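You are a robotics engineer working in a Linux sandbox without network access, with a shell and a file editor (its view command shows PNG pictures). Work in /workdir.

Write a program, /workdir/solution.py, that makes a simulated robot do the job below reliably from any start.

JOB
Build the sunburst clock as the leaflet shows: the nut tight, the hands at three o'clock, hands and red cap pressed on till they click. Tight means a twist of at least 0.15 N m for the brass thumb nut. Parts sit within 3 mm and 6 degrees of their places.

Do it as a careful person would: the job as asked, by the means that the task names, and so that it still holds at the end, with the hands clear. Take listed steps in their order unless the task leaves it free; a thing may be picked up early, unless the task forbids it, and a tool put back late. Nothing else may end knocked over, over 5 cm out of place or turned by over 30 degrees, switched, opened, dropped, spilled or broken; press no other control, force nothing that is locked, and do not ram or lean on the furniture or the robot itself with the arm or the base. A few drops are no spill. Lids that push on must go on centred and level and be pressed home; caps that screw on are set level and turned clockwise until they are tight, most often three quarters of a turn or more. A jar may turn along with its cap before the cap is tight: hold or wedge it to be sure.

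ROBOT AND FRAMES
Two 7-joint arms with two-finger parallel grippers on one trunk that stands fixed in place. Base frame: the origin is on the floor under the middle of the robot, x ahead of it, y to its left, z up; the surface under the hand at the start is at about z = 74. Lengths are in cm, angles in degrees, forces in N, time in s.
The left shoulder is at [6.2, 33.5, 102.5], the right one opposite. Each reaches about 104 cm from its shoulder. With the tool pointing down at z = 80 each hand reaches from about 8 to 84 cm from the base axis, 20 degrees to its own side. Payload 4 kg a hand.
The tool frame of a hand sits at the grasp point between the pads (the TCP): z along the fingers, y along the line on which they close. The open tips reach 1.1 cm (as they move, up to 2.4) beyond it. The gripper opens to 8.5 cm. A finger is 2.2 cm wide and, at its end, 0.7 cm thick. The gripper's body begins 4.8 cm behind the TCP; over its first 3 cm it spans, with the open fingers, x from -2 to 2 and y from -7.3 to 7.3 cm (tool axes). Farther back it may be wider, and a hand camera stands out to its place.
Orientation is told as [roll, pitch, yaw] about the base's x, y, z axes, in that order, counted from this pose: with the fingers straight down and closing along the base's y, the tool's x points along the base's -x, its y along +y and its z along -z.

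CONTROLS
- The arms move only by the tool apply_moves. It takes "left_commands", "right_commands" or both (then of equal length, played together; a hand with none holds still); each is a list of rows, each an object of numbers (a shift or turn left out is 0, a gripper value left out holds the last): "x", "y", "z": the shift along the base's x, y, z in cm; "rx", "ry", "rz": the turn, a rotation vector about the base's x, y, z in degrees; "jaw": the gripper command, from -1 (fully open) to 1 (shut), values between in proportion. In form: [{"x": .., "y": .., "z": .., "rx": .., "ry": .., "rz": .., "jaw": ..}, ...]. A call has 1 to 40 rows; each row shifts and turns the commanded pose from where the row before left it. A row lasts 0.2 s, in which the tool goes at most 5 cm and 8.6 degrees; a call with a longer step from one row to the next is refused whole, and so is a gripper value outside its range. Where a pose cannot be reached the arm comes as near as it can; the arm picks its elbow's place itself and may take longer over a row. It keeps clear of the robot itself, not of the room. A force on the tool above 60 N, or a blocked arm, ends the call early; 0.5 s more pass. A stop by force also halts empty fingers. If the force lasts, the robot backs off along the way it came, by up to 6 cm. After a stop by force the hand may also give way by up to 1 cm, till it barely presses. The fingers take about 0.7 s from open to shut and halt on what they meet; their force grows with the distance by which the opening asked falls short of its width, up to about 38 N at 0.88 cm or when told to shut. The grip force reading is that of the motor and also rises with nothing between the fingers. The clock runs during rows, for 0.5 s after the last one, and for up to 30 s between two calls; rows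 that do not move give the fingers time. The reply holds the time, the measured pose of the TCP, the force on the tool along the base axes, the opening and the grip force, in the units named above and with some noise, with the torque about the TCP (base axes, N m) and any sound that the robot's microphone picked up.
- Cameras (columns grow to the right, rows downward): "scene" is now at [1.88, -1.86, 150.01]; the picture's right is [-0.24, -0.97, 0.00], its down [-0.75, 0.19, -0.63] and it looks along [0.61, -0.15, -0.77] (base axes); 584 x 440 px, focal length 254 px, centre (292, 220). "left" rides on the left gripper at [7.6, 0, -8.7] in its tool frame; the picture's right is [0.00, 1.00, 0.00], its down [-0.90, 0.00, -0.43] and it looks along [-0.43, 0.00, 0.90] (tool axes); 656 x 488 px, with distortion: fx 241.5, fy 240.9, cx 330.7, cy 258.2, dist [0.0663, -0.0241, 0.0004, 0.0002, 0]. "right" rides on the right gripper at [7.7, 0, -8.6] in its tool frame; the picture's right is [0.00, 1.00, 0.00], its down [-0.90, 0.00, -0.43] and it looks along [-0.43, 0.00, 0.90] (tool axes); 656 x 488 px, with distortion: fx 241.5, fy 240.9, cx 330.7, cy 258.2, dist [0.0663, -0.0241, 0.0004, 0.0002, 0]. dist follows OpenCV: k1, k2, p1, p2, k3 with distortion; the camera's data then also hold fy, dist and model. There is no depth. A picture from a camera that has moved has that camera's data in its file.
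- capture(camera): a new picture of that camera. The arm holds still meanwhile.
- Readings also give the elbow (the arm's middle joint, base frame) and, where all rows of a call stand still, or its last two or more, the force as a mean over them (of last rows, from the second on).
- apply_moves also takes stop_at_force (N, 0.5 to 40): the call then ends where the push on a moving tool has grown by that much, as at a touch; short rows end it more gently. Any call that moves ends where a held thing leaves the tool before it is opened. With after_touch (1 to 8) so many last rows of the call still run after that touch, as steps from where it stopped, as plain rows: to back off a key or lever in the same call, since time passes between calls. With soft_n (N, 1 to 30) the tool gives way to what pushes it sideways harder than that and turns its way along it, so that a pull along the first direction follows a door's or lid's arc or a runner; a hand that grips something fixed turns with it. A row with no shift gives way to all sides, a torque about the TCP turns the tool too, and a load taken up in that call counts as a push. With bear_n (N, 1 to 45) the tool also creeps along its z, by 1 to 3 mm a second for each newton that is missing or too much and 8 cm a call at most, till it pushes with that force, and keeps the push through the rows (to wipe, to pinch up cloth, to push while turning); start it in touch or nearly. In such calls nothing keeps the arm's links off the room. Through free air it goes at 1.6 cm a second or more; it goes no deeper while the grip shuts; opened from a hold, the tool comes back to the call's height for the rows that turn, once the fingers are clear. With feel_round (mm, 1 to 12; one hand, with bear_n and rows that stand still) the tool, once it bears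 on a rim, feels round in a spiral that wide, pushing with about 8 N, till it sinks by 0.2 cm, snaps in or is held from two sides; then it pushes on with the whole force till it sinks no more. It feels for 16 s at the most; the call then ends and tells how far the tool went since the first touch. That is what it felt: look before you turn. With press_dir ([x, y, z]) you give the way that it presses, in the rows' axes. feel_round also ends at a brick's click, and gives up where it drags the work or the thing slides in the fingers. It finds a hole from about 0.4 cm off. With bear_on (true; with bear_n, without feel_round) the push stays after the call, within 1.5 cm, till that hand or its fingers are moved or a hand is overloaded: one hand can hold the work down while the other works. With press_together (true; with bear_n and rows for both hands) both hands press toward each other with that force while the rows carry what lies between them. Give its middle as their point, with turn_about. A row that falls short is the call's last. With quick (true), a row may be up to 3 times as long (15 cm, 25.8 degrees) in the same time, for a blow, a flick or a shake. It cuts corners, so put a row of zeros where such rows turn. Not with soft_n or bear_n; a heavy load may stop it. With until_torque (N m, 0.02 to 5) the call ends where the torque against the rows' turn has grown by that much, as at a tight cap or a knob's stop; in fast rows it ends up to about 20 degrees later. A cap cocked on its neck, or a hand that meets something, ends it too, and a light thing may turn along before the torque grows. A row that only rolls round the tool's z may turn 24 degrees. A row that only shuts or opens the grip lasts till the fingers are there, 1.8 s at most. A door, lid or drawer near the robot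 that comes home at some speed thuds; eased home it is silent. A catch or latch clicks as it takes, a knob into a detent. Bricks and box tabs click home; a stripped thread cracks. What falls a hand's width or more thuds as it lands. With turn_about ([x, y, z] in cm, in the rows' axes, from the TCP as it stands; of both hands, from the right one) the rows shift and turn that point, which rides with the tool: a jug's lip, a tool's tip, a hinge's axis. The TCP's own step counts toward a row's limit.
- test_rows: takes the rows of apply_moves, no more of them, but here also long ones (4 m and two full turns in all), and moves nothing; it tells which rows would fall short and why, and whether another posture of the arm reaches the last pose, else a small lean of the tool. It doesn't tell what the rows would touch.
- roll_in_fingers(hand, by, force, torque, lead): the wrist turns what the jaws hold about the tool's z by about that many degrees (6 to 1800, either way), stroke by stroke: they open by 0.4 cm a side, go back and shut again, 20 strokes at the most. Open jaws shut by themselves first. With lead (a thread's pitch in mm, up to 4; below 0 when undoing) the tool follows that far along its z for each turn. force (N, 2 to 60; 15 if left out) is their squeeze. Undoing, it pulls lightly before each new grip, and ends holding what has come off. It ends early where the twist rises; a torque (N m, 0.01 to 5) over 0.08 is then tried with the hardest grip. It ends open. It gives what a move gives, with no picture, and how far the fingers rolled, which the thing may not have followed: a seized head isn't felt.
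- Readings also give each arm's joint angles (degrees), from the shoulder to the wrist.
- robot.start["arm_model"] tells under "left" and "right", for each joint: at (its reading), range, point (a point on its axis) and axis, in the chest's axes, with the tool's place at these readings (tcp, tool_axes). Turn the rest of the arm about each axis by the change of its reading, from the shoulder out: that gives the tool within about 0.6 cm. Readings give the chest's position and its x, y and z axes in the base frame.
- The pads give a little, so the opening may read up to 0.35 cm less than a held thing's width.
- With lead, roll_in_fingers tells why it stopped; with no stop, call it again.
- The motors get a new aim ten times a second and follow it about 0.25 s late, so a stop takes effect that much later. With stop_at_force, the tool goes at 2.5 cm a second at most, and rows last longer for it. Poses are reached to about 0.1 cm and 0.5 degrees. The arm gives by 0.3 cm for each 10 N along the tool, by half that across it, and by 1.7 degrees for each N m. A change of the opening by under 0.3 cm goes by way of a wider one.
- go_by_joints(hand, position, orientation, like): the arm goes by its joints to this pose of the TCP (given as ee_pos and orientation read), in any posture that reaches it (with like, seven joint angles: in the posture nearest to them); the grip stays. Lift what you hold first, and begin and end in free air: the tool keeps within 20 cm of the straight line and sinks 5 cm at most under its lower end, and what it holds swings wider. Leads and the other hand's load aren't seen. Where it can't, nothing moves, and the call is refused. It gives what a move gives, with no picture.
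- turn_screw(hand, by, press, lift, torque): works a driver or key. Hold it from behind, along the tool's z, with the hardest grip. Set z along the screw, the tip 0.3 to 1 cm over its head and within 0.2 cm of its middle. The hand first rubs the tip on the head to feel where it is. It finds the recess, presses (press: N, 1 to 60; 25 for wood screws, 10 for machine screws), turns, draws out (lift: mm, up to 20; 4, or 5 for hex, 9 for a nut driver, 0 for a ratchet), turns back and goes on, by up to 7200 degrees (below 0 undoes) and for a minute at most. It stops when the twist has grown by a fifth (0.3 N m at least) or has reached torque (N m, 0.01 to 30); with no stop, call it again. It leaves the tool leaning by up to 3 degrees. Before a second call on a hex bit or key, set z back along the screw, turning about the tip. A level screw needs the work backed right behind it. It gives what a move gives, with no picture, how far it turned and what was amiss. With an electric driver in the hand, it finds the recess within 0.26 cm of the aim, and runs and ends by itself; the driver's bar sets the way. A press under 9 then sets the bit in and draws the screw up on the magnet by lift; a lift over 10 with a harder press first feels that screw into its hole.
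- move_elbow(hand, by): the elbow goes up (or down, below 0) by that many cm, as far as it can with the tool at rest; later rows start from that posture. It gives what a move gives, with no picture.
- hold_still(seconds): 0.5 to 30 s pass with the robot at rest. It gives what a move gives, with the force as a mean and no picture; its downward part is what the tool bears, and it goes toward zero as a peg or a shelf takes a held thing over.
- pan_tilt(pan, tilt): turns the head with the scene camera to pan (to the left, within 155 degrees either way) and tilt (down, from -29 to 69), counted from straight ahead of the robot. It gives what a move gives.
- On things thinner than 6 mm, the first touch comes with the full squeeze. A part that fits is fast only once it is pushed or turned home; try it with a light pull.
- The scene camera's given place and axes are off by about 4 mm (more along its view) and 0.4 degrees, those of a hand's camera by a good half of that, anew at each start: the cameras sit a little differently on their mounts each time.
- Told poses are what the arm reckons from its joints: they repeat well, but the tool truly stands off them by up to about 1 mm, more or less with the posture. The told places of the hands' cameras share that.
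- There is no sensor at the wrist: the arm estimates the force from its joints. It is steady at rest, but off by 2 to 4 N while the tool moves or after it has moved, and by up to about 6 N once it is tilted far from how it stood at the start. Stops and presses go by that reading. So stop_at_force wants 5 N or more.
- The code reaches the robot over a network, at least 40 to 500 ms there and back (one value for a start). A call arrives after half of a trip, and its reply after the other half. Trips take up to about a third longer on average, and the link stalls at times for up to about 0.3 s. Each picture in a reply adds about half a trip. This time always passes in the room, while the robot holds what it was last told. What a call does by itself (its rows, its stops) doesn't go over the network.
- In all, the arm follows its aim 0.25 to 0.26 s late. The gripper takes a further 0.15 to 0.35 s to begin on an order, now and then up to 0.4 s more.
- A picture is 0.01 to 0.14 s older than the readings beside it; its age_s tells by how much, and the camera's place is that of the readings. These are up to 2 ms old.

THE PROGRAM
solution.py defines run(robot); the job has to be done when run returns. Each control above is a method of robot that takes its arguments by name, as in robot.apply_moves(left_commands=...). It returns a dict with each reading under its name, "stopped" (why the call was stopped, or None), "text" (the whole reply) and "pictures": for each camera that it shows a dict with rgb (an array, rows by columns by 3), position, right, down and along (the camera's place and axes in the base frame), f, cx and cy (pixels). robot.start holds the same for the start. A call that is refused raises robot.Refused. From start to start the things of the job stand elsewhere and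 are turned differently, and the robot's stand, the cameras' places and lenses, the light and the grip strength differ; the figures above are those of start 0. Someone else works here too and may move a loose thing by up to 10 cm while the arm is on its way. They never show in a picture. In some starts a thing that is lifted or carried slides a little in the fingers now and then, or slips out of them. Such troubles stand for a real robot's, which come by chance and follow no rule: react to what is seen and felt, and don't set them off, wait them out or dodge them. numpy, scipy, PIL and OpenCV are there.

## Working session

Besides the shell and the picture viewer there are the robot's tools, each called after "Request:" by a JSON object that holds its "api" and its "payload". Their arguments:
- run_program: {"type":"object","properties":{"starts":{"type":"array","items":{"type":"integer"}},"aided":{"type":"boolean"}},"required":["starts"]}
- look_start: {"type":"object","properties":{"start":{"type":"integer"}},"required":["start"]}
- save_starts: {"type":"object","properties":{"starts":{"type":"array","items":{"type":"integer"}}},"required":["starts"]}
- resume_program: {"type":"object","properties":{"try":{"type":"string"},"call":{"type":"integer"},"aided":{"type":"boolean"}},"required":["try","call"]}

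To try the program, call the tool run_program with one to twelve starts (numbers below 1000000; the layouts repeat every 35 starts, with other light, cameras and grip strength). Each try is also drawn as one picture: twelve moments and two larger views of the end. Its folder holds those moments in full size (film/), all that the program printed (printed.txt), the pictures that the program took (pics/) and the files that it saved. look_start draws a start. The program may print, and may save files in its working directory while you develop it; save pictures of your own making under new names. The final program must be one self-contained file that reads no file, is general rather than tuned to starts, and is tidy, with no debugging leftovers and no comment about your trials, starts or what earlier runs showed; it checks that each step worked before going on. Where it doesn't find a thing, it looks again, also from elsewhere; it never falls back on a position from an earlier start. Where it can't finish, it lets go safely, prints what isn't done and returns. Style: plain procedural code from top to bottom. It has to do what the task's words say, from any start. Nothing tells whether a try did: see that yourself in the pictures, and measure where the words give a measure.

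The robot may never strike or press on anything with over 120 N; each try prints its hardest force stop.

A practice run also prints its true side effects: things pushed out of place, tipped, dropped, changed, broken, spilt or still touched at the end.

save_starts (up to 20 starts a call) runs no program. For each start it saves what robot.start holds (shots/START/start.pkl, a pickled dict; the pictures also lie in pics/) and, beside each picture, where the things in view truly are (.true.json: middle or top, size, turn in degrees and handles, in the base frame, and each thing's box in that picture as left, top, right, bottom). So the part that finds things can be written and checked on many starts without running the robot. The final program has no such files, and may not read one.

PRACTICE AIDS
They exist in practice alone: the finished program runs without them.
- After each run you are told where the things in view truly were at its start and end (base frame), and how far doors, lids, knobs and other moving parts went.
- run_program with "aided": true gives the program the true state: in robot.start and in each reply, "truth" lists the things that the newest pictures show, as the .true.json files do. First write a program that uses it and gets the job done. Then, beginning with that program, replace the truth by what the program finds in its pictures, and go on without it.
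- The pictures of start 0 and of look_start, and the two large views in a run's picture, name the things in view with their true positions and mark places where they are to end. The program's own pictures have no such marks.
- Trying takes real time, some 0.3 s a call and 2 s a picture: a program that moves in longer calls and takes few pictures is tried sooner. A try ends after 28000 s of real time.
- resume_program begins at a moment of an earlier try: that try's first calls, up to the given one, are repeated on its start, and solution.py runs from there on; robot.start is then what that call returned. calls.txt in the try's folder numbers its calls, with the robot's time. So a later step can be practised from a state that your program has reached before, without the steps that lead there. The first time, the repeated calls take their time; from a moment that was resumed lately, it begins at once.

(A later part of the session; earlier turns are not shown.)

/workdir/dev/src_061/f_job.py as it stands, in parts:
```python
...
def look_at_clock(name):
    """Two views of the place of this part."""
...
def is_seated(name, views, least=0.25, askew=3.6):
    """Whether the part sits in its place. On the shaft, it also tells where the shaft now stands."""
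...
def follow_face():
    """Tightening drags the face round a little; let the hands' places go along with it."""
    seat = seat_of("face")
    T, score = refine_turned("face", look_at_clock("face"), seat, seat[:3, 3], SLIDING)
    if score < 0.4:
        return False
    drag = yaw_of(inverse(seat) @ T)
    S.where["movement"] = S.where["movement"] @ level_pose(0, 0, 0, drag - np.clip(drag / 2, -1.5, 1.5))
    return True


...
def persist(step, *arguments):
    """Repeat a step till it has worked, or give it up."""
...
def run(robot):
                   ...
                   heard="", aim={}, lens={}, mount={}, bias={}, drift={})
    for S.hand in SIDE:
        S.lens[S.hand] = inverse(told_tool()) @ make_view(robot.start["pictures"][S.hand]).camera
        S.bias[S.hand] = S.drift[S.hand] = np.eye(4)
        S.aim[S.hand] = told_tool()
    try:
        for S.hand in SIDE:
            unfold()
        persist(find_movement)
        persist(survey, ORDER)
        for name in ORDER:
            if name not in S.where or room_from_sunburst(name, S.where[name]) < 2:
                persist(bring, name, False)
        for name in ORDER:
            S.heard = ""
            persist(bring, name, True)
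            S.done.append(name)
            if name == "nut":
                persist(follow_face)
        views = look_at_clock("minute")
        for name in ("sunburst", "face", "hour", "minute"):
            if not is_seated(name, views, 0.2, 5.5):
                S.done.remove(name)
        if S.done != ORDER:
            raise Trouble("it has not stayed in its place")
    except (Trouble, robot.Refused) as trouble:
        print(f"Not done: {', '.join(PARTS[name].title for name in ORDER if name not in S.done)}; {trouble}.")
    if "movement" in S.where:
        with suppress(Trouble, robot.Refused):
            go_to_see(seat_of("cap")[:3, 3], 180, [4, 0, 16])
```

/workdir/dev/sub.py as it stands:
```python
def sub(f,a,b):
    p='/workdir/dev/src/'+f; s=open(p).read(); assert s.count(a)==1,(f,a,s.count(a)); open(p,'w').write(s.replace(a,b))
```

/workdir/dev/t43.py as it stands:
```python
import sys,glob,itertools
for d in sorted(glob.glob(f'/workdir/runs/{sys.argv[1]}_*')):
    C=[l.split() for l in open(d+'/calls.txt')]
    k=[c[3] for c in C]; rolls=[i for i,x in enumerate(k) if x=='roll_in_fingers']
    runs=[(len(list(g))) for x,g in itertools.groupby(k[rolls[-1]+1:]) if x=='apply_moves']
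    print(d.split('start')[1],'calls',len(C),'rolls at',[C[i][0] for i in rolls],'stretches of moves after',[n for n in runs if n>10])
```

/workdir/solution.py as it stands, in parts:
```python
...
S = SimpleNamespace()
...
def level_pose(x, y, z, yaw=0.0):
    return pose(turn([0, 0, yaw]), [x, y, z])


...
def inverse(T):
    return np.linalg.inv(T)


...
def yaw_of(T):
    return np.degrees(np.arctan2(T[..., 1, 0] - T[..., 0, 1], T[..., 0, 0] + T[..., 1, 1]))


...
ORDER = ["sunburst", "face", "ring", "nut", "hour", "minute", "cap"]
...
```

Request:
{"api": "run_program", "payload": {"starts": [71015,71016,71017,71018,71019,71020,71021,71022,71023,71024,71025,71026]}}

```text
start 71015: the program ran to its end; ended at 763 s after 313 calls; force stops 0; side effects: none; picture: runs/061_start71015/film.png
truly, at the start (base frame, cm): gold sunburst middle [95.5, 4.6, 75.7], turned -52.0 degrees; marble clock face middle [62.1, -37.1, 75.7], turned 148.0 degrees; purple spacer ring middle [45.7, -18.7, 75.2], turned -41.0 degrees; brass thumb nut middle [44.1, -36.9, 75.2], turned 71.0 degrees; short hour hand middle [54.6, -16.7, 75.2], turned -58.0 degrees; long minute hand middle [47.5, -27.1, 75.2], turned -135.0 degrees; red shaft cap middle [39.1, -23.3, 75.4], turned -47.0 degrees; clock leaflet middle [87.8, -41.2, 87.3], turned -138.0 degrees; blue project board middle [71.1, -14.5, 75.0], turned -135.0 degrees; clock movement middle [72.5, -15.9, 78.3], turned -135.0 degrees
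truly, at the end (base frame, cm): gold sunburst middle [72.5, -15.9, 77.3], turned -137.0 degrees; marble clock face middle [72.5, -15.8, 77.8], turned -137.0 degrees; purple spacer ring middle [72.5, -15.9, 77.8], turned -45.0 degrees; brass thumb nut middle [72.5, -15.9, 78.7], turned 45.0 degrees; short hour hand middle [71.5, -16.9, 79.8], turned -136.0 degrees; long minute hand middle [74.1, -17.5, 80.7], turned -136.0 degrees; red shaft cap middle [72.5, -15.9, 81.7], turned -61.0 degrees; clock movement middle [72.5, -15.9, 78.3], turned -135.0 degrees; blue project board middle [71.1, -14.5, 75.0], turned -135.0 degrees; clock leaflet middle [87.8, -41.2, 87.3], turned -138.0 degrees

start 71016: the program ran to its end; ended at 872 s after 326 calls; force stops 0; side effects: none; picture: runs/061_start71016/film.png
truly, at the start (base frame, cm): gold sunburst middle [67.8, 73.0, 75.7], turned 69.0 degrees; marble clock face middle [71.5, 35.8, 75.7], turned -88.0 degrees; purple spacer ring middle [50.2, 10.8, 75.2], turned -103.0 degrees; brass thumb nut middle [62.7, 10.7, 75.2], turned 51.0 degrees; short hour hand middle [53.9, 30.9, 75.2], turned -161.0 degrees; long minute hand middle [59.5, 21.5, 75.2], turned 122.0 degrees; red shaft cap middle [58.3, 7.2, 74.9], turned -17.0 degrees; blue project board middle [65.5, 50.0, 75.0], turned -90.0 degrees; clock movement middle [67.5, 50.0, 78.3], turned -90.0 degrees
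truly, at the end (base frame, cm): gold sunburst middle [67.5, 50.1, 77.3], turned -90.0 degrees; marble clock face middle [67.5, 50.1, 77.8], turned -91.0 degrees; purple spacer ring middle [67.5, 50.0, 77.8], turned -109.0 degrees; brass thumb nut middle [67.5, 50.0, 78.7], turned 28.0 degrees; short hour hand middle [67.5, 48.6, 79.8], turned -90.0 degrees; long minute hand middle [69.8, 50.0, 80.7], turned -91.0 degrees; red shaft cap middle [67.5, 50.0, 81.7], turned -16.0 degrees; blue project board middle [65.5, 50.0, 75.0], turned -90.0 degrees; clock leaflet middle [97.0, 42.3, 87.3], turned -84.0 degrees

start 71017: the program ran to its end; ended at 895 s after 339 calls; force stops 0; side effects: none; picture: runs/061_start71017/film.png
truly, at the start (base frame, cm): gold sunburst middle [95.0, 10.4, 75.7], turned 4.0 degrees; marble clock face middle [68.1, -27.9, 75.7], turned -139.0 degrees; purple spacer ring middle [62.6, -16.1, 75.2], turned 119.0 degrees; brass thumb nut middle [44.3, -46.1, 75.2], turned 112.0 degrees; short hour hand middle [53.9, -18.4, 75.2], turned -64.0 degrees; long minute hand middle [44.7, -19.4, 75.2], turned -26.0 degrees; red shaft cap middle [35.3, -28.9, 75.4], turned -57.0 degrees; blue project board middle [71.1, -14.5, 75.0], turned -135.0 degrees; clock movement middle [72.5, -15.9, 78.3], turned -135.0 degrees
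truly, at the end (base frame, cm): gold sunburst middle [72.5, -15.9, 77.3], turned -137.0 degrees; marble clock face middle [72.5, -15.9, 77.8], turned -137.0 degrees; purple spacer ring middle [72.5, -15.9, 77.8], turned 116.0 degrees; brass thumb nut middle [72.5, -15.9, 78.7], turned 90.0 degrees; short hour hand middle [71.5, -16.9, 79.8], turned -137.0 degrees; long minute hand middle [74.1, -17.6, 80.7], turned -136.0 degrees; red shaft cap middle [72.5, -15.9, 81.7], turned -60.0 degrees; clock movement middle [72.5, -15.9, 78.3], turned -135.0 degrees; blue project board middle [71.1, -14.5, 75.0], turned -135.0 degrees; clock leaflet middle [99.6, -29.8, 87.3], turned -128.0 degrees

start 71018: the program ran to its end; ended at 824 s after 320 calls; force stops 0; side effects: none; picture: runs/061_start71018/film.png
truly, at the start (base frame, cm): gold sunburst middle [62.8, 61.2, 75.7], turned 9.0 degrees; marble clock face middle [65.8, 20.7, 75.7], turned 29.0 degrees; purple spacer ring middle [75.7, 6.8, 75.2], turned 37.0 degrees; brass thumb nut middle [64.4, 8.3, 75.2], turned 151.0 degrees; short hour hand middle [45.9, 21.5, 75.2], turned 98.0 degrees; long minute hand middle [48.8, 14.7, 75.2], turned -4.0 degrees; red shaft cap middle [57.9, 2.7, 75.4], turned -172.0 degrees; clock movement middle [62.5, 40.0, 78.3], turned -90.0 degrees; blue project board middle [60.5, 40.0, 75.0], turned -90.0 degrees
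truly, at the end (base frame, cm): gold sunburst middle [62.4, 40.1, 77.3], turned -93.0 degrees; marble clock face middle [62.5, 40.0, 77.8], turned -92.0 degrees; purple spacer ring middle [62.5, 40.0, 77.8], turned 40.0 degrees; brass thumb nut middle [62.5, 40.0, 78.7], turned 133.0 degrees; short hour hand middle [62.5, 38.6, 79.8], turned -92.0 degrees; long minute hand middle [64.7, 39.9, 80.7], turned -92.0 degrees; red shaft cap middle [62.5, 40.0, 81.7], turned 178.0 degrees; blue project board middle [60.5, 40.0, 75.0], turned -90.0 degrees; clock leaflet middle [93.4, 43.4, 87.3], turned -92.0 degrees

start 71019: the program ran to its end; ended at 927 s after 358 calls; force stops 0; side effects: none; picture: runs/061_start71019/film.png
truly, at the start (base frame, cm): gold sunburst middle [97.2, 10.2, 75.7], turned 84.0 degrees; marble clock face middle [59.6, -29.5, 75.7], turned -120.0 degrees; purple spacer ring middle [45.7, -46.1, 75.2], turned 178.0 degrees; brass thumb nut middle [43.1, -38.3, 75.2], turned 44.0 degrees; short hour hand middle [51.7, -11.6, 75.2], turned 177.0 degrees; long minute hand middle [45.9, -25.6, 75.2], turned -69.0 degrees; red shaft cap middle [37.5, -27.9, 75.4], turned -7.0 degrees; clock movement middle [72.5, -15.9, 78.3], turned -135.0 degrees; blue project board middle [71.1, -14.5, 75.0], turned -135.0 degrees
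truly, at the end (base frame, cm): gold sunburst middle [72.5, -15.9, 77.3], turned -138.0 degrees; marble clock face middle [72.5, -15.9, 77.8], turned -138.0 degrees; purple spacer ring middle [72.5, -15.9, 77.8], turned 175.0 degrees; brass thumb nut middle [72.5, -16.0, 78.7], turned 24.0 degrees; short hour hand middle [71.5, -16.9, 79.8], turned -137.0 degrees; long minute hand middle [74.0, -17.6, 80.7], turned -137.0 degrees; red shaft cap middle [72.5, -16.0, 81.7], turned -9.0 degrees; clock movement middle [72.5, -16.0, 78.3], turned -135.0 degrees; blue project board middle [71.1, -14.5, 75.0], turned -135.0 degrees; clock leaflet middle [97.9, -34.5, 87.3], turned -141.0 degrees

start 71020: the program ran to its end; ended at 750 s after 294 calls; force stops 0; side effects: none; picture: runs/061_start71020/film.png
truly, at the start (base frame, cm): gold sunburst middle [62.9, 68.2, 75.7], turned -71.0 degrees; marble clock face middle [75.1, 1.0, 75.7], turned 0.0 degrees; purple spacer ring middle [55.1, 3.4, 75.2], turned 65.0 degrees; brass thumb nut middle [65.0, -1.7, 75.2], turned -166.0 degrees; short hour hand middle [50.8, 25.7, 75.2], turned 89.0 degrees; long minute hand middle [49.6, 16.6, 75.2], turned 1.0 degrees; red shaft cap middle [60.5, 9.1, 75.4], turned -14.0 degrees; clock movement middle [67.5, 40.0, 78.3], turned -90.0 degrees; blue project board middle [65.5, 40.0, 75.0], turned -90.0 degrees
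truly, at the end (base frame, cm): gold sunburst middle [67.6, 40.0, 77.3], turned -93.0 degrees; marble clock face middle [67.5, 40.0, 77.8], turned -93.0 degrees; purple spacer ring middle [67.6, 40.0, 77.8], turned 61.0 degrees; brass thumb nut middle [67.5, 40.0, 78.7], turned 173.0 degrees; short hour hand middle [67.5, 38.6, 79.8], turned -92.0 degrees; long minute hand middle [69.8, 39.9, 80.7], turned -92.0 degrees; red shaft cap middle [67.5, 40.0, 81.7], turned -16.0 degrees; blue project board middle [65.5, 40.0, 75.0], turned -90.0 degrees; clock leaflet middle [97.6, 48.3, 87.3], turned -83.0 degrees

start 71021: the program ran to its end; ended at 856 s after 371 calls; force stops 0; side effects: none; picture: runs/061_start71021/film.png
truly, at the start (base frame, cm): gold sunburst middle [82.7, 2.4, 75.7], turned 55.0 degrees; marble clock face middle [57.6, -34.2, 75.7], turned -152.0 degrees; purple spacer ring middle [58.6, -50.8, 75.1], turned 61.0 degrees; brass thumb nut middle [40.3, -40.5, 75.2], turned 85.0 degrees; short hour hand middle [55.6, -19.7, 75.2], turned -162.0 degrees; long minute hand middle [47.7, -20.6, 75.2], turned -40.0 degrees; red shaft cap middle [42.8, -26.5, 75.4], turned 78.0 degrees; blue project board middle [71.1, -14.5, 75.0], turned -135.0 degrees; clock movement middle [72.5, -15.9, 78.3], turned -135.0 degrees
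truly, at the end (base frame, cm): gold sunburst middle [72.5, -15.9, 77.3], turned -137.0 degrees; marble clock face middle [72.5, -15.9, 77.8], turned -137.0 degrees; purple spacer ring middle [72.5, -15.9, 77.8], turned 57.0 degrees; brass thumb nut middle [72.5, -15.9, 78.7], turned 67.0 degrees; short hour hand middle [71.4, -16.9, 79.8], turned -137.0 degrees; long minute hand middle [74.0, -17.6, 80.7], turned -137.0 degrees; red shaft cap middle [72.5, -15.9, 81.7], turned 76.0 degrees; clock movement middle [72.5, -15.9, 78.3], turned -135.0 degrees; blue project board middle [71.1, -14.5, 75.0], turned -135.0 degrees; clock leaflet middle [88.5, -39.9, 87.3], turned -135.0 degrees

start 71022: the program ran to its end; ended at 828 s after 282 calls; force stops 0; side effects: none; picture: runs/061_start71022/film.png
truly, at the start (base frame, cm): gold sunburst middle [85.7, -1.6, 75.7], turned -15.0 degrees; marble clock face middle [63.3, -31.5, 75.7], turned -161.0 degrees; purple spacer ring middle [49.1, -34.7, 75.2], turned 160.0 degrees; brass thumb nut middle [43.8, -42.1, 75.2], turned -156.0 degrees; short hour hand middle [54.2, -15.6, 75.2], turned 100.0 degrees; long minute hand middle [49.4, -25.0, 75.2], turned -156.0 degrees; red shaft cap middle [38.7, -33.0, 75.4], turned 104.0 degrees
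truly, at the end (base frame, cm): gold sunburst middle [72.5, -15.9, 77.3], turned -139.0 degrees; marble clock face middle [72.5, -15.9, 77.8], turned -139.0 degrees; purple spacer ring middle [72.5, -15.9, 77.8], turned 144.0 degrees; brass thumb nut middle [72.5, -16.0, 78.7], turned 177.0 degrees; short hour hand middle [71.4, -16.9, 79.8], turned -140.0 degrees; long minute hand middle [74.0, -17.7, 80.7], turned -138.0 degrees; red shaft cap middle [72.5, -16.0, 81.7], turned 100.0 degrees; clock movement middle [72.5, -16.0, 78.3], turned -135.0 degrees; blue project board middle [71.1, -14.5, 75.0], turned -135.0 degrees; clock leaflet middle [99.6, -28.8, 87.3], turned -130.0 degrees

start 71023: the program ran to its end; ended at 894 s after 325 calls; force stops 0; side effects: none; picture: runs/061_start71023/film.png
truly, at the start (base frame, cm): gold sunburst middle [94.3, 7.5, 75.7], turned 38.0 degrees; marble clock face middle [56.8, -47.5, 75.7], turned -83.0 degrees; purple spacer ring middle [45.5, -19.4, 75.2], turned 39.0 degrees; brass thumb nut middle [43.9, -37.1, 75.2], turned 117.0 degrees; short hour hand middle [54.4, -10.1, 75.2], turned 57.0 degrees; long minute hand middle [55.7, -23.6, 75.2], turned -67.0 degrees; red shaft cap middle [46.6, -27.0, 75.4], turned 96.0 degrees; clock movement middle [72.5, -15.9, 78.3], turned -135.0 degrees; blue project board middle [71.1, -14.5, 75.0], turned -135.0 degrees
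truly, at the end (base frame, cm): gold sunburst middle [72.5, -15.9, 77.3], turned -138.0 degrees; marble clock face middle [72.5, -15.9, 77.8], turned -138.0 degrees; purple spacer ring middle [72.5, -15.9, 77.8], turned 33.0 degrees; brass thumb nut middle [72.5, -15.9, 78.7], turned 94.0 degrees; short hour hand middle [71.5, -16.9, 79.8], turned -138.0 degrees; long minute hand middle [74.0, -17.6, 80.7], turned -137.0 degrees; red shaft cap middle [72.5, -15.9, 81.7], turned 94.0 degrees; clock movement middle [72.5, -15.9, 78.3], turned -135.0 degrees; blue project board middle [71.1, -14.5, 75.0], turned -135.0 degrees; clock leaflet middle [99.5, -31.7, 87.3], turned -144.0 degrees

start 71024: the program ran to its end; ended at 929 s after 336 calls; force stops 0; side effects: none; picture: runs/061_start71024/film.png
truly, at the start (base frame, cm): gold sunburst middle [95.0, 10.2, 75.7], turned 130.0 degrees; marble clock face middle [60.6, -40.2, 75.7], turned 132.0 degrees; purple spacer ring middle [45.5, -30.6, 75.2], turned -90.0 degrees; brass thumb nut middle [52.0, -33.7, 75.2], turned -89.0 degrees; short hour hand middle [57.4, -21.1, 75.2], turned -95.0 degrees; long minute hand middle [47.3, -18.6, 75.2], turned -109.0 degrees; red shaft cap middle [41.8, -23.4, 75.4], turned 6.0 degrees; clock movement middle [72.5, -15.9, 78.3], turned -135.0 degrees; blue project board middle [71.1, -14.5, 75.0], turned -135.0 degrees
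truly, at the end (base frame, cm): gold sunburst middle [72.5, -15.9, 77.3], turned -137.0 degrees; marble clock face middle [72.5, -15.9, 77.8], turned -137.0 degrees; purple spacer ring middle [72.4, -15.9, 77.8], turned -94.0 degrees; brass thumb nut middle [72.5, -15.9, 78.7], turned -115.0 degrees; short hour hand middle [71.4, -16.9, 79.8], turned -137.0 degrees; long minute hand middle [74.0, -17.6, 80.7], turned -136.0 degrees; red shaft cap middle [72.5, -15.9, 81.7], turned 5.0 degrees; clock movement middle [72.5, -15.9, 78.3], turned -135.0 degrees; blue project board middle [71.1, -14.5, 75.0], turned -135.0 degrees; clock leaflet middle [94.0, -32.0, 87.3], turned -136.0 degrees

start 71025: the program ran to its end; ended at 845 s after 330 calls; force stops 0; side effects: none; picture: runs/061_start71025/film.png
truly, at the start (base frame, cm): gold sunburst middle [90.0, 0.9, 75.7], turned -133.0 degrees; marble clock face middle [60.7, -38.9, 75.7], turned -52.0 degrees; purple spacer ring middle [58.5, -22.5, 75.2], turned -34.0 degrees; brass thumb nut middle [47.3, -41.5, 75.2], turned 158.0 degrees; short hour hand middle [43.8, -20.9, 75.2], turned -138.0 degrees; long minute hand middle [47.5, -27.1, 75.2], turned -135.0 degrees; red shaft cap middle [47.2, -33.1, 75.4], turned 5.0 degrees; blue project board middle [71.1, -14.5, 75.0], turned -135.0 degrees; clock movement middle [72.5, -15.9, 78.3], turned -135.0 degrees; clock leaflet middle [88.7, -42.1, 87.3], turned -130.0 degrees
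truly, at the end (base frame, cm): gold sunburst middle [72.5, -15.9, 77.3], turned -137.0 degrees; marble clock face middle [72.5, -15.9, 77.8], turned -137.0 degrees; purple spacer ring middle [72.5, -15.9, 77.8], turned -32.0 degrees; brass thumb nut middle [72.5, -15.9, 78.7], turned 137.0 degrees; short hour hand middle [71.4, -16.9, 79.8], turned -138.0 degrees; long minute hand middle [74.0, -17.6, 80.7], turned -136.0 degrees; red shaft cap middle [72.5, -15.9, 81.7], turned -1.0 degrees; clock movement middle [72.5, -15.9, 78.3], turned -135.0 degrees; blue project board middle [71.1, -14.5, 75.0], turned -135.0 degrees; clock leaflet middle [88.7, -42.1, 87.3], turned -130.0 degrees

start 71026: the program ran to its end; ended at 874 s after 378 calls; force stops 0; side effects: none; picture: runs/061_start71026/film.png
truly, at the start (base frame, cm): gold sunburst middle [64.0, 69.9, 75.7], turned 142.0 degrees; marble clock face middle [77.4, 14.9, 75.7], turned 78.0 degrees; purple spacer ring middle [74.0, 40.3, 75.2], turned 176.0 degrees; brass thumb nut middle [63.1, 10.5, 75.2], turned 110.0 degrees; short hour hand middle [57.6, 35.6, 75.2], turned 139.0 degrees; long minute hand middle [50.9, 20.0, 75.2], turned 17.0 degrees; red shaft cap middle [58.4, 9.5, 75.4], turned -102.0 degrees; blue project board middle [65.5, 45.0, 75.0], turned -90.0 degrees; clock movement middle [67.5, 45.0, 78.3], turned -90.0 degrees
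truly, at the end (base frame, cm): gold sunburst middle [67.5, 45.0, 77.3], turned -92.0 degrees; marble clock face middle [67.4, 45.0, 77.8], turned -93.0 degrees; purple spacer ring middle [67.5, 45.0, 77.8], turned 144.0 degrees; brass thumb nut middle [67.5, 45.0, 78.7], turned 95.0 degrees; short hour hand middle [67.4, 43.6, 79.8], turned -91.0 degrees; long minute hand middle [69.7, 44.9, 80.7], turned -91.0 degrees; red shaft cap middle [67.5, 45.0, 81.7], turned -105.0 degrees; blue project board middle [65.5, 45.0, 75.0], turned -90.0 degrees; clock leaflet middle [95.1, 52.5, 87.3], turned -95.0 degrees
```

```bash
cd /workdir && cat dev/chk.py; python3 dev/chk.py 061; wc -c runs/061_*/printed.txt | tail -13; python3 dev/t43.py 061; ls runs/061_start71022 runs/061_start71022/film
```

```text
import sys,glob,pickle,re,numpy as np
Z=dict(sunburst=77.3,face=77.8,ring=77.8,nut=78.7,hour=79.8,minute=80.7,cap=81.7)
for d in sorted(glob.glob(f'/workdir/runs/{sys.argv[1]}_*'),key=lambda d:int(d.split('start')[1])):
    V=pickle.load(open(d+'/views.pkl','rb')); T={}
    for v in V: T.update(v['truth'])
    m=V[0]['truth'].get('movement') or T['movement']; y0=m['yaw']; bad=[n for n in Z if n not in T or abs(T[n]['centre'][2]-Z[n])>0.11]
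    L=open(d+'/log.txt').read()
    q=re.findall(r'is_seated -> True.* q ([\d.]+)',L); hq={}
    print(d.split('start')[1],'BAD'+str(bad) if bad else 'ok','mv',T['movement']['yaw']-y0,[T[n]['yaw']-y0 for n in ('sunburst','face','hour','minute') if n in T],'q',' '.join(x[1:] for x in q),'feel',L.count('it sank')+L.count('felt'),'tw',re.findall(r'row (\d+)[^\n]*torque grew',L))
0 runs/061_start71015/printed.txt
0 runs/061_start71016/printed.txt
0 runs/061_start71017/printed.txt
0 runs/061_start71018/printed.txt
0 runs/061_start71019/printed.txt
0 runs/061_start71020/printed.txt
0 runs/061_start71021/printed.txt
0 runs/061_start71022/printed.txt
0 runs/061_start71023/printed.txt
0 runs/061_start71024/printed.txt
0 runs/061_start71025/printed.txt
0 runs/061_start71026/printed.txt
0 total
71015 calls 313 rolls at ['130', '132', '134', '136'] stretches of moves after [65]
71016 calls 326 rolls at ['159', '161', '163', '165'] stretches of moves after [47]
71017 calls 339 rolls at ['193', '195', '197', '199'] stretches of moves after [41]
71018 calls 320 rolls at ['147', '149', '151', '153'] stretches of moves after [50]
71019 calls 358 rolls at ['164', '166', '168', '170'] stretches of moves after [77]
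71020 calls 294 rolls at ['123', '125', '127', '129'] stretches of moves after [68]
71021 calls 371 rolls at ['153', '155', '157', '159'] stretches of moves after [89]
71022 calls 282 rolls at ['154', '156', '158'] stretches of moves after [26]
71023 calls 325 rolls at ['190', '192', '194', '196'] stretches of moves after [29]
71024 calls 336 rolls at ['190', '192', '194', '196'] stretches of moves after [44]
71025 calls 330 rolls at ['181', '183', '185', '187'] stretches of moves after [20]
71026 calls 378 rolls at ['181', '183', '185', '187'] stretches of moves after [89]
runs/061_start71022:
calls.txt
film
film.png
pics
printed.txt
solution.py

runs/061_start71022/film:
00_0s.png
01_24s.png
02_53s.png
03_95s.png
04_123s.png
05_164s.png
06_210s.png
07_261s.png
08_327s.png
09_553s.png
10_685s.png
11_828s.pngTraceback (most recent call last):
  File "/workdir/dev/chk.py", line 4, in <module>
    V=pickle.load(open(d+'/views.pkl','rb')); T={}
                  ~~~~^^^^^^^^^^^^^^^^^^^^^
FileNotFoundError: [Errno 2] No such file or directory: '/workdir/runs/061_start71015/views.pkl'
```

View /workdir/runs/061_start71022/film.png

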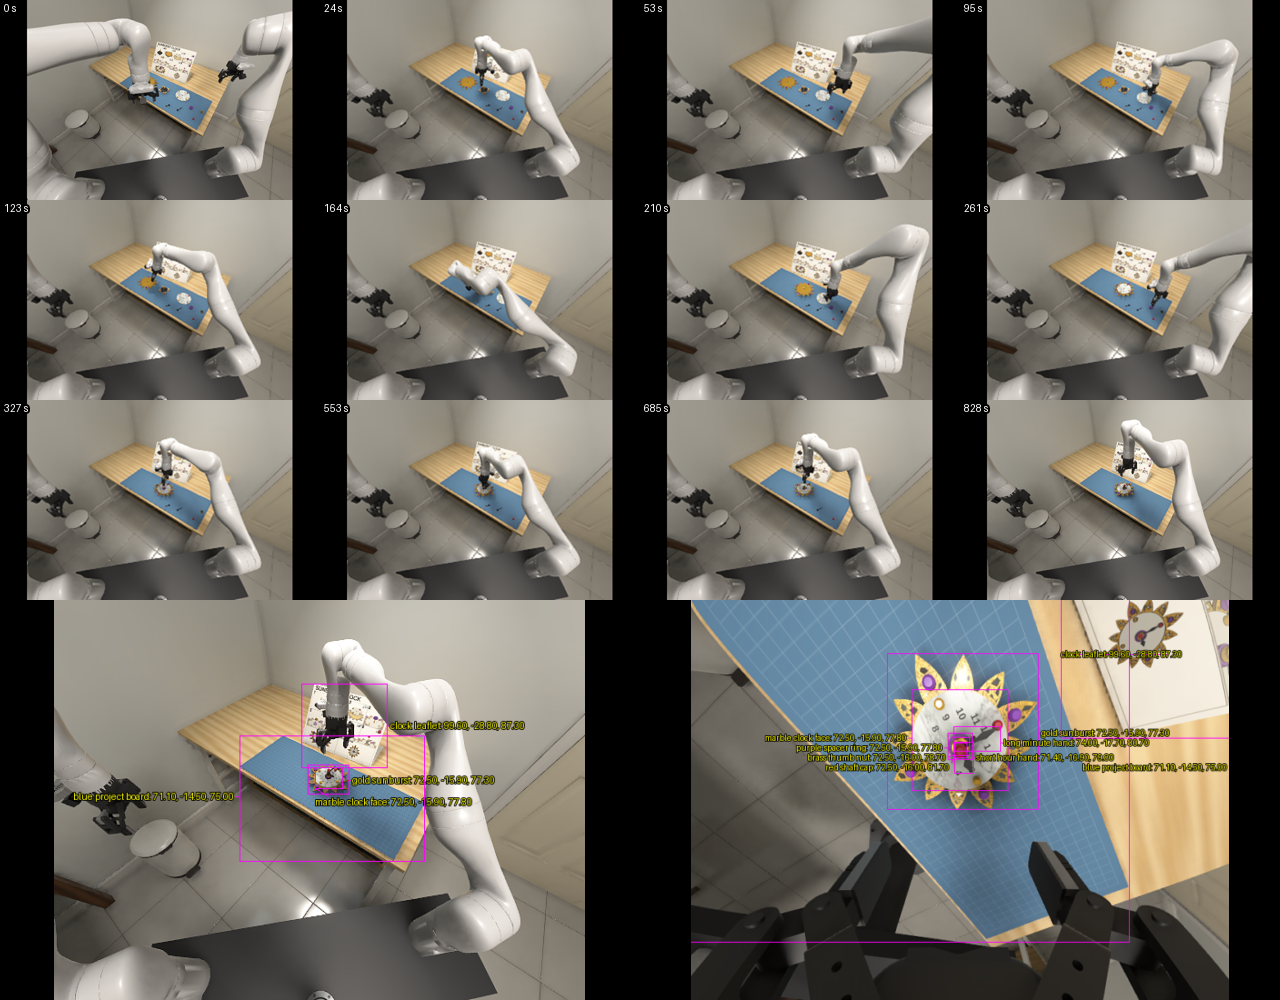

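```bash
cd /workdir/dev && python3 - <<'E'
from sub import sub
sub('f_job.py','''    """Tightening drags the face round a little; let the hands' places go along with it."""''','''    """Tightening drags the face round a little; let the hands' places go half the way with it."""''')
sub('f_job.py','''    drag = yaw_of(inverse(seat) @ T)
    S.where["movement"] = S.where["movement"] @ level_pose(0, 0, 0, drag - np.clip(drag / 2, -1.5, 1.5))
''','''    S.where["movement"] = S.where["movement"] @ level_pose(0, 0, 0, yaw_of(inverse(seat) @ T) / 2)
''')
sub('f_job.py','''        persist(find_movement)
        persist(survey, ORDER)
''','''        persist(find_movement)
        true_axes = S.where["movement"][:3, :3].copy()
        persist(survey, ORDER)
''')
sub('f_job.py','''        views = look_at_clock("minute")
        for name in ("sunburst", "face", "hour", "minute"):
            if not is_seated(name, views, 0.2, 5.5):
''','''        S.where["movement"][:3, :3] = true_axes
        views = look_at_clock("minute")
        for name in ("sunburst", "face", "hour", "minute"):
            if not is_seated(name, views, 0.2, 6):
''')
E
diff -r src src_061; ./mk.sh final && cp ../solution.py final_062.py && cp -r src src_062; python3 -m pyflakes ../solution.py 2>&1 | head; awk 'length>120' ../solution.py | wc -l; grep -n -i -E "trial|debug|start [0-9]|earlier run|open\(|pickle|truth" ../solution.py
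```

```text
diff -r src/f_job.py src_061/f_job.py
187c187
<     """Tightening drags the face round a little; let the hands' places go half the way with it."""
---
>     """Tightening drags the face round a little; let the hands' places go along with it."""
192c192,193
<     S.where["movement"] = S.where["movement"] @ level_pose(0, 0, 0, yaw_of(inverse(seat) @ T) / 2)
---
>     drag = yaw_of(inverse(seat) @ T)
>     S.where["movement"] = S.where["movement"] @ level_pose(0, 0, 0, drag - np.clip(drag / 2, -1.5, 1.5))
265d265
<         true_axes = S.where["movement"][:3, :3].copy()
276d275
<         S.where["movement"][:3, :3] = true_axes
279c278
<             if not is_seated(name, views, 0.2, 6):
---
>             if not is_seated(name, views, 0.2, 5.5):
1378 ../solution.py
python3.13: No module named pyflakes
0
```

Request:
{"api": "run_program", "payload": {"starts": [72030,72031,72032,72033,72034,72035,72036,72037,72038,72039,72040,72041]}}

```text
start 72030: the program ran to its end; ended at 751 s after 288 calls; force stops 0; side effects: none; picture: runs/062_start72030/film.png
truly, at the start (base frame, cm): gold sunburst middle [95.5, 4.7, 75.7], turned -52.0 degrees; marble clock face middle [62.2, -37.1, 75.7], turned 148.0 degrees; purple spacer ring middle [45.7, -18.7, 75.2], turned -41.0 degrees; brass thumb nut middle [44.1, -36.9, 75.2], turned 71.0 degrees; short hour hand middle [54.6, -16.7, 75.2], turned -58.0 degrees; long minute hand middle [47.6, -27.0, 75.2], turned -135.0 degrees; red shaft cap middle [39.1, -23.3, 75.4], turned -47.0 degrees; clock movement middle [72.5, -15.9, 78.3], turned -135.0 degrees; blue project board middle [71.1, -14.5, 75.0], turned -135.0 degrees; clock leaflet middle [87.8, -41.2, 87.3], turned -138.0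 degrees
truly, at the end (base frame, cm): gold sunburst middle [72.5, -15.9, 77.3], turned -136.0 degrees; marble clock face middle [72.5, -15.9, 77.8], turned -136.0 degrees; purple spacer ring middle [72.5, -15.9, 77.8], turned -43.0 degrees; brass thumb nut middle [72.5, -15.9, 78.7], turned 49.0 degrees; short hour hand middle [71.5, -16.9, 79.8], turned -135.0 degrees; long minute hand middle [74.1, -17.5, 80.7], turned -135.0 degrees; red shaft cap middle [72.5, -15.9, 81.7], turned -48.0 degrees; clock movement middle [72.5, -15.9, 78.3], turned -135.0 degrees; blue project board middle [71.1, -14.5, 75.0], turned -135.0 degrees; clock leaflet middle [87.8, -41.2, 87.3], turned -138.0 degrees

start 72031: the program ran to its end; ended at 773 s after 307 calls; force stops 0; side effects: none; picture: runs/062_start72031/film.png
truly, at the start (base frame, cm): gold sunburst middle [67.8, 73.0, 75.7], turned 69.0 degrees; marble clock face middle [71.5, 35.8, 75.7], turned -88.0 degrees; purple spacer ring middle [50.2, 10.8, 75.2], turned -103.0 degrees; brass thumb nut middle [62.7, 10.7, 75.2], turned 51.0 degrees; short hour hand middle [53.9, 30.9, 75.2], turned -161.0 degrees; long minute hand middle [59.5, 21.5, 75.2], turned 122.0 degrees; red shaft cap middle [58.3, 7.2, 74.9], turned -17.0 degrees; blue project board middle [65.5, 50.0, 75.0], turned -90.0 degrees; clock movement middle [67.5, 50.0, 78.3], turned -90.0 degrees
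truly, at the end (base frame, cm): gold sunburst middle [67.6, 50.0, 77.3], turned -90.0 degrees; marble clock face middle [67.6, 50.0, 77.8], turned -91.0 degrees; purple spacer ring middle [67.6, 50.0, 77.8], turned -107.0 degrees; brass thumb nut middle [67.5, 50.0, 78.7], turned 26.0 degrees; short hour hand middle [67.5, 48.6, 79.8], turned -91.0 degrees; long minute hand middle [69.8, 50.0, 80.7], turned -91.0 degrees; red shaft cap middle [67.5, 50.0, 81.7], turned -18.0 degrees; blue project board middle [65.5, 50.0, 75.0], turned -90.0 degrees; clock leaflet middle [97.0, 42.3, 87.3], turned -84.0 degrees

start 72032: the program ran to its end; ended at 874 s after 346 calls; force stops 0; side effects: none; picture: runs/062_start72032/film.png
truly, at the start (base frame, cm): gold sunburst middle [95.0, 10.4, 75.7], turned 4.0 degrees; marble clock face middle [68.1, -27.9, 75.7], turned -139.0 degrees; purple spacer ring middle [62.6, -16.1, 75.2], turned 119.0 degrees; brass thumb nut middle [44.3, -46.1, 75.2], turned 112.0 degrees; short hour hand middle [53.9, -18.4, 75.2], turned -64.0 degrees; long minute hand middle [44.7, -19.4, 75.2], turned -26.0 degrees; red shaft cap middle [35.3, -28.9, 75.4], turned -57.0 degrees; clock movement middle [72.5, -15.9, 78.3], turned -135.0 degrees; blue project board middle [71.1, -14.5, 75.0], turned -135.0 degrees
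truly, at the end (base frame, cm): gold sunburst middle [72.5, -15.9, 77.3], turned -137.0 degrees; marble clock face middle [72.5, -16.0, 77.8], turned -137.0 degrees; purple spacer ring middle [72.5, -16.0, 77.8], turned 116.0 degrees; brass thumb nut middle [72.5, -15.9, 78.7], turned 89.0 degrees; short hour hand middle [71.5, -16.9, 79.8], turned -136.0 degrees; long minute hand middle [74.0, -17.6, 80.7], turned -137.0 degrees; red shaft cap middle [72.5, -15.9, 81.7], turned -59.0 degrees; clock movement middle [72.5, -15.9, 78.3], turned -135.0 degrees; blue project board middle [71.1, -14.5, 75.0], turned -135.0 degrees; clock leaflet middle [99.6, -29.8, 87.3], turned -128.0 degrees

start 72033: the program ran to its end; ended at 746 s after 287 calls; force stops 0; side effects: none; picture: runs/062_start72033/film.png
truly, at the start (base frame, cm): gold sunburst middle [62.8, 61.2, 75.7], turned 9.0 degrees; marble clock face middle [65.8, 20.7, 75.7], turned 29.0 degrees; purple spacer ring middle [75.7, 6.8, 75.2], turned 37.0 degrees; brass thumb nut middle [64.4, 8.3, 75.2], turned 150.0 degrees; short hour hand middle [45.9, 21.5, 75.2], turned 98.0 degrees; long minute hand middle [48.8, 14.6, 75.2], turned -4.0 degrees; red shaft cap middle [57.9, 2.7, 75.4], turned -172.0 degrees; clock movement middle [62.5, 40.0, 78.3], turned -90.0 degrees; blue project board middle [60.5, 40.0, 75.0], turned -90.0 degrees
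truly, at the end (base frame, cm): gold sunburst middle [62.5, 40.0, 77.3], turned -93.0 degrees; marble clock face middle [62.5, 40.0, 77.8], turned -92.0 degrees; purple spacer ring middle [62.6, 40.0, 77.8], turned 34.0 degrees; brass thumb nut middle [62.5, 40.0, 78.7], turned 127.0 degrees; short hour hand middle [62.5, 38.6, 79.8], turned -91.0 degrees; long minute hand middle [64.8, 39.9, 80.7], turned -91.0 degrees; red shaft cap middle [62.5, 40.0, 81.7], turned -175.0 degrees; blue project board middle [60.5, 40.0, 75.0], turned -90.0 degrees; clock leaflet middle [93.4, 43.3, 87.3], turned -92.0 degrees

start 72034: the program ran to its end; ended at 1078 s after 384 calls; force stops 0; side effects: none; picture: runs/062_start72034/film.png
truly, at the start (base frame, cm): gold sunburst middle [97.2, 10.2, 75.7], turned 84.0 degrees; marble clock face middle [59.6, -29.5, 75.7], turned -120.0 degrees; purple spacer ring middle [45.7, -46.1, 75.2], turned 178.0 degrees; brass thumb nut middle [43.1, -38.3, 75.2], turned 44.0 degrees; short hour hand middle [51.7, -11.6, 75.2], turned 177.0 degrees; long minute hand middle [45.9, -25.6, 75.2], turned -69.0 degrees; red shaft cap middle [37.5, -27.9, 75.4], turned -7.0 degrees; blue project board middle [71.1, -14.5, 75.0], turned -135.0 degrees; clock movement middle [72.5, -15.9, 78.3], turned -135.0 degrees
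truly, at the end (base frame, cm): gold sunburst middle [72.6, -16.0, 77.3], turned -138.0 degrees; marble clock face middle [72.5, -16.0, 77.8], turned -138.0 degrees; purple spacer ring middle [72.5, -16.0, 77.8], turned 175.0 degrees; brass thumb nut middle [72.5, -16.0, 78.7], turned 20.0 degrees; short hour hand middle [71.5, -16.9, 79.8], turned -136.0 degrees; long minute hand middle [74.1, -17.6, 80.7], turned -137.0 degrees; red shaft cap middle [72.5, -16.0, 81.7], turned -8.0 degrees; clock movement middle [72.5, -16.0, 78.3], turned -135.0 degrees; blue project board middle [71.1, -14.5, 75.0], turned -135.0 degrees; clock leaflet middle [97.8, -34.5, 87.3], turned -141.0 degrees

start 72035: the program ran to its end; ended at 771 s after 323 calls; force stops 0; side effects: none; picture: runs/062_start72035/film.png
truly, at the start (base frame, cm): gold sunburst middle [62.9, 68.2, 75.7], turned -71.0 degrees; marble clock face middle [75.1, 1.0, 75.7], turned 0.0 degrees; purple spacer ring middle [55.1, 3.4, 75.2], turned 65.0 degrees; brass thumb nut middle [65.0, -1.7, 75.2], turned -166.0 degrees; short hour hand middle [50.8, 25.7, 75.2], turned 89.0 degrees; long minute hand middle [49.6, 16.7, 75.2], turned 1.0 degrees; red shaft cap middle [60.5, 9.1, 75.4], turned -14.0 degrees; clock movement middle [67.5, 40.0, 78.3], turned -90.0 degrees; blue project board middle [65.5, 40.0, 75.0], turned -90.0 degrees
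truly, at the end (base frame, cm): gold sunburst middle [67.5, 40.0, 77.3], turned -93.0 degrees; marble clock face middle [67.5, 40.0, 77.8], turned -93.0 degrees; purple spacer ring middle [67.4, 40.0, 77.8], turned 61.0 degrees; brass thumb nut middle [67.5, 40.0, 78.7], turned 175.0 degrees; short hour hand middle [67.5, 38.6, 79.8], turned -91.0 degrees; long minute hand middle [69.7, 40.0, 80.7], turned -91.0 degrees; red shaft cap middle [67.5, 40.0, 81.7], turned -16.0 degrees; blue project board middle [65.5, 40.0, 75.0], turned -90.0 degrees; clock leaflet middle [97.6, 48.3, 87.3], turned -83.0 degrees

start 72036: the program ran to its end; ended at 870 s after 297 calls; force stops 0; side effects: none; picture: runs/062_start72036/film.png
truly, at the start (base frame, cm): gold sunburst middle [82.7, 2.4, 75.7], turned 55.0 degrees; marble clock face middle [57.6, -34.2, 75.7], turned -152.0 degrees; purple spacer ring middle [58.6, -50.8, 75.1], turned 61.0 degrees; brass thumb nut middle [40.3, -40.5, 75.2], turned 85.0 degrees; short hour hand middle [55.6, -19.7, 75.2], turned -162.0 degrees; long minute hand middle [47.7, -20.6, 75.2], turned -40.0 degrees; red shaft cap middle [42.8, -26.5, 75.4], turned 78.0 degrees; blue project board middle [71.1, -14.5, 75.0], turned -135.0 degrees; clock movement middle [72.5, -15.9, 78.3], turned -135.0 degrees
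truly, at the end (base frame, cm): gold sunburst middle [72.5, -15.9, 77.3], turned -138.0 degrees; marble clock face middle [72.5, -15.9, 77.8], turned -138.0 degrees; purple spacer ring middle [72.4, -15.9, 77.8], turned 57.0 degrees; brass thumb nut middle [72.4, -15.9, 78.7], turned 62.0 degrees; short hour hand middle [71.4, -16.9, 79.8], turned -136.0 degrees; long minute hand middle [74.0, -17.5, 80.7], turned -136.0 degrees; red shaft cap middle [72.4, -15.9, 81.7], turned 76.0 degrees; clock movement middle [72.4, -15.9, 78.3], turned -135.0 degrees; blue project board middle [71.1, -14.5, 75.0], turned -135.0 degrees; clock leaflet middle [88.5, -39.9, 87.3], turned -135.0 degrees

start 72037: the program ran to its end; ended at 764 s after 291 calls; force stops 0; side effects: none; picture: runs/062_start72037/film.png
truly, at the start (base frame, cm): gold sunburst middle [85.7, -1.6, 75.7], turned -15.0 degrees; marble clock face middle [63.3, -31.5, 75.7], turned -161.0 degrees; purple spacer ring middle [49.1, -34.7, 75.2], turned 160.0 degrees; brass thumb nut middle [43.8, -42.1, 75.2], turned -156.0 degrees; short hour hand middle [54.2, -15.6, 75.2], turned 100.0 degrees; long minute hand middle [49.4, -25.0, 75.2], turned -156.0 degrees; red shaft cap middle [38.7, -33.0, 75.4], turned 104.0 degrees; blue project board middle [71.1, -14.5, 75.0], turned -135.0 degrees; clock movement middle [72.5, -15.9, 78.3], turned -135.0 degrees
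truly, at the end (base frame, cm): gold sunburst middle [72.5, -15.9, 77.3], turned -137.0 degrees; marble clock face middle [72.5, -15.9, 77.8], turned -137.0 degrees; purple spacer ring middle [72.5, -15.9, 77.8], turned 156.0 degrees; brass thumb nut middle [72.5, -16.0, 78.7], turned -179.0 degrees; short hour hand middle [71.4, -16.9, 79.8], turned -137.0 degrees; long minute hand middle [74.0, -17.6, 80.7], turned -136.0 degrees; red shaft cap middle [72.5, -16.0, 81.7], turned 103.0 degrees; clock movement middle [72.5, -16.0, 78.3], turned -135.0 degrees; blue project board middle [71.1, -14.5, 75.0], turned -135.0 degrees; clock leaflet middle [99.6, -28.8, 87.3], turned -130.0 degrees

start 72038: the program ran to its end; ended at 809 s after 292 calls; force stops 0; side effects: none; picture: runs/062_start72038/film.png
truly, at the start (base frame, cm): gold sunburst middle [94.3, 7.5, 75.7], turned 38.0 degrees; marble clock face middle [56.8, -47.5, 75.7], turned -83.0 degrees; purple spacer ring middle [45.5, -19.4, 75.2], turned 39.0 degrees; brass thumb nut middle [43.9, -37.1, 75.2], turned 117.0 degrees; short hour hand middle [54.4, -10.1, 75.2], turned 57.0 degrees; long minute hand middle [55.7, -23.6, 75.2], turned -67.0 degrees; red shaft cap middle [46.6, -27.0, 75.4], turned 96.0 degrees; blue project board middle [71.1, -14.5, 75.0], turned -135.0 degrees; clock movement middle [72.5, -15.9, 78.3], turned -135.0 degrees
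truly, at the end (base frame, cm): gold sunburst middle [72.5, -16.0, 77.3], turned -136.0 degrees; marble clock face middle [72.4, -16.0, 77.8], turned -136.0 degrees; purple spacer ring middle [72.4, -16.0, 77.8], turned 36.0 degrees; brass thumb nut middle [72.5, -16.0, 78.7], turned 93.0 degrees; short hour hand middle [71.5, -17.0, 79.8], turned -136.0 degrees; long minute hand middle [74.0, -17.6, 80.7], turned -136.0 degrees; red shaft cap middle [72.5, -16.0, 81.7], turned 95.0 degrees; clock movement middle [72.5, -16.0, 78.3], turned -135.0 degrees; blue project board middle [71.1, -14.5, 75.0], turned -135.0 degrees; clock leaflet middle [99.5, -31.7, 87.3], turned -144.0 degrees

start 72039: the program ran to its end; ended at 881 s after 339 calls; force stops 0; side effects: none; picture: runs/062_start72039/film.png
truly, at the start (base frame, cm): gold sunburst middle [95.0, 10.2, 75.7], turned 130.0 degrees; marble clock face middle [60.6, -40.2, 75.7], turned 132.0 degrees; purple spacer ring middle [45.5, -30.6, 75.2], turned -90.0 degrees; brass thumb nut middle [52.0, -33.7, 75.2], turned -89.0 degrees; short hour hand middle [57.4, -21.1, 75.2], turned -95.0 degrees; long minute hand middle [47.3, -18.6, 75.2], turned -109.0 degrees; red shaft cap middle [41.8, -23.4, 75.4], turned 6.0 degrees; clock movement middle [72.5, -15.9, 78.3], turned -135.0 degrees; blue project board middle [71.1, -14.5, 75.0], turned -135.0 degrees
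truly, at the end (base frame, cm): gold sunburst middle [72.6, -16.0, 77.3], turned -137.0 degrees; marble clock face middle [72.6, -15.9, 77.8], turned -137.0 degrees; purple spacer ring middle [72.5, -15.9, 77.8], turned -94.0 degrees; brass thumb nut middle [72.5, -16.0, 78.7], turned -109.0 degrees; short hour hand middle [71.5, -16.9, 79.8], turned -137.0 degrees; long minute hand middle [74.0, -17.6, 80.7], turned -136.0 degrees; red shaft cap middle [72.5, -16.0, 81.7], turned 2.0 degrees; clock movement middle [72.5, -16.0, 78.3], turned -135.0 degrees; blue project board middle [71.1, -14.5, 75.0], turned -135.0 degrees; clock leaflet middle [94.0, -32.0, 87.3], turned -136.0 degrees

start 72040: the program ran to its end; ended at 845 s after 340 calls; force stops 0; side effects: none; picture: runs/062_start72040/film.png
truly, at the start (base frame, cm): gold sunburst middle [90.0, 0.9, 75.7], turned -133.0 degrees; marble clock face middle [60.7, -38.9, 75.7], turned -52.0 degrees; purple spacer ring middle [58.5, -22.5, 75.2], turned -34.0 degrees; brass thumb nut middle [47.3, -41.5, 75.2], turned 158.0 degrees; short hour hand middle [43.8, -20.9, 75.2], turned -138.0 degrees; long minute hand middle [47.5, -27.1, 75.2], turned -135.0 degrees; red shaft cap middle [47.2, -33.1, 75.4], turned 5.0 degrees
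truly, at the end (base frame, cm): gold sunburst middle [72.5, -15.9, 77.3], turned -139.0 degrees; marble clock face middle [72.4, -15.9, 77.8], turned -135.0 degrees; purple spacer ring middle [72.4, -15.9, 77.8], turned -35.0 degrees; brass thumb nut middle [72.4, -15.9, 78.7], turned 131.0 degrees; short hour hand middle [71.5, -16.9, 79.8], turned -135.0 degrees; long minute hand middle [74.0, -17.5, 80.7], turned -134.0 degrees; red shaft cap middle [72.4, -15.9, 81.7], turned 2.0 degrees; clock movement middle [72.4, -15.9, 78.3], turned -135.0 degrees; blue project board middle [71.1, -14.5, 75.0], turned -135.0 degrees; clock leaflet middle [88.7, -42.1, 87.3], turned -130.0 degrees

start 72041: the program ran to its end; ended at 841 s after 300 calls; force stops 0; side effects: none; picture: runs/062_start72041/film.png
truly, at the start (base frame, cm): gold sunburst middle [64.0, 69.9, 75.7], turned 142.0 degrees; marble clock face middle [77.4, 14.9, 75.7], turned 78.0 degrees; purple spacer ring middle [74.0, 40.3, 75.2], turned 176.0 degrees; brass thumb nut middle [63.1, 10.5, 75.2], turned 110.0 degrees; short hour hand middle [57.6, 35.6, 75.2], turned 139.0 degrees; long minute hand middle [50.9, 19.9, 75.2], turned 17.0 degrees; red shaft cap middle [58.4, 9.5, 75.4], turned -102.0 degrees; clock movement middle [67.5, 45.0, 78.3], turned -90.0 degrees; blue project board middle [65.5, 45.0, 75.0], turned -90.0 degrees
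truly, at the end (base frame, cm): gold sunburst middle [67.6, 44.9, 77.3], turned -92.0 degrees; marble clock face middle [67.5, 44.9, 77.8], turned -92.0 degrees; purple spacer ring middle [67.5, 44.9, 77.8], turned 156.0 degrees; brass thumb nut middle [67.5, 44.9, 78.7], turned 88.0 degrees; short hour hand middle [67.5, 43.5, 79.8], turned -91.0 degrees; long minute hand middle [69.8, 44.9, 80.7], turned -91.0 degrees; red shaft cap middle [67.5, 44.9, 81.7], turned -104.0 degrees; blue project board middle [65.5, 45.0, 75.0], turned -90.0 degrees; clock leaflet middle [95.1, 52.4, 87.3], turned -95.0 degrees
```

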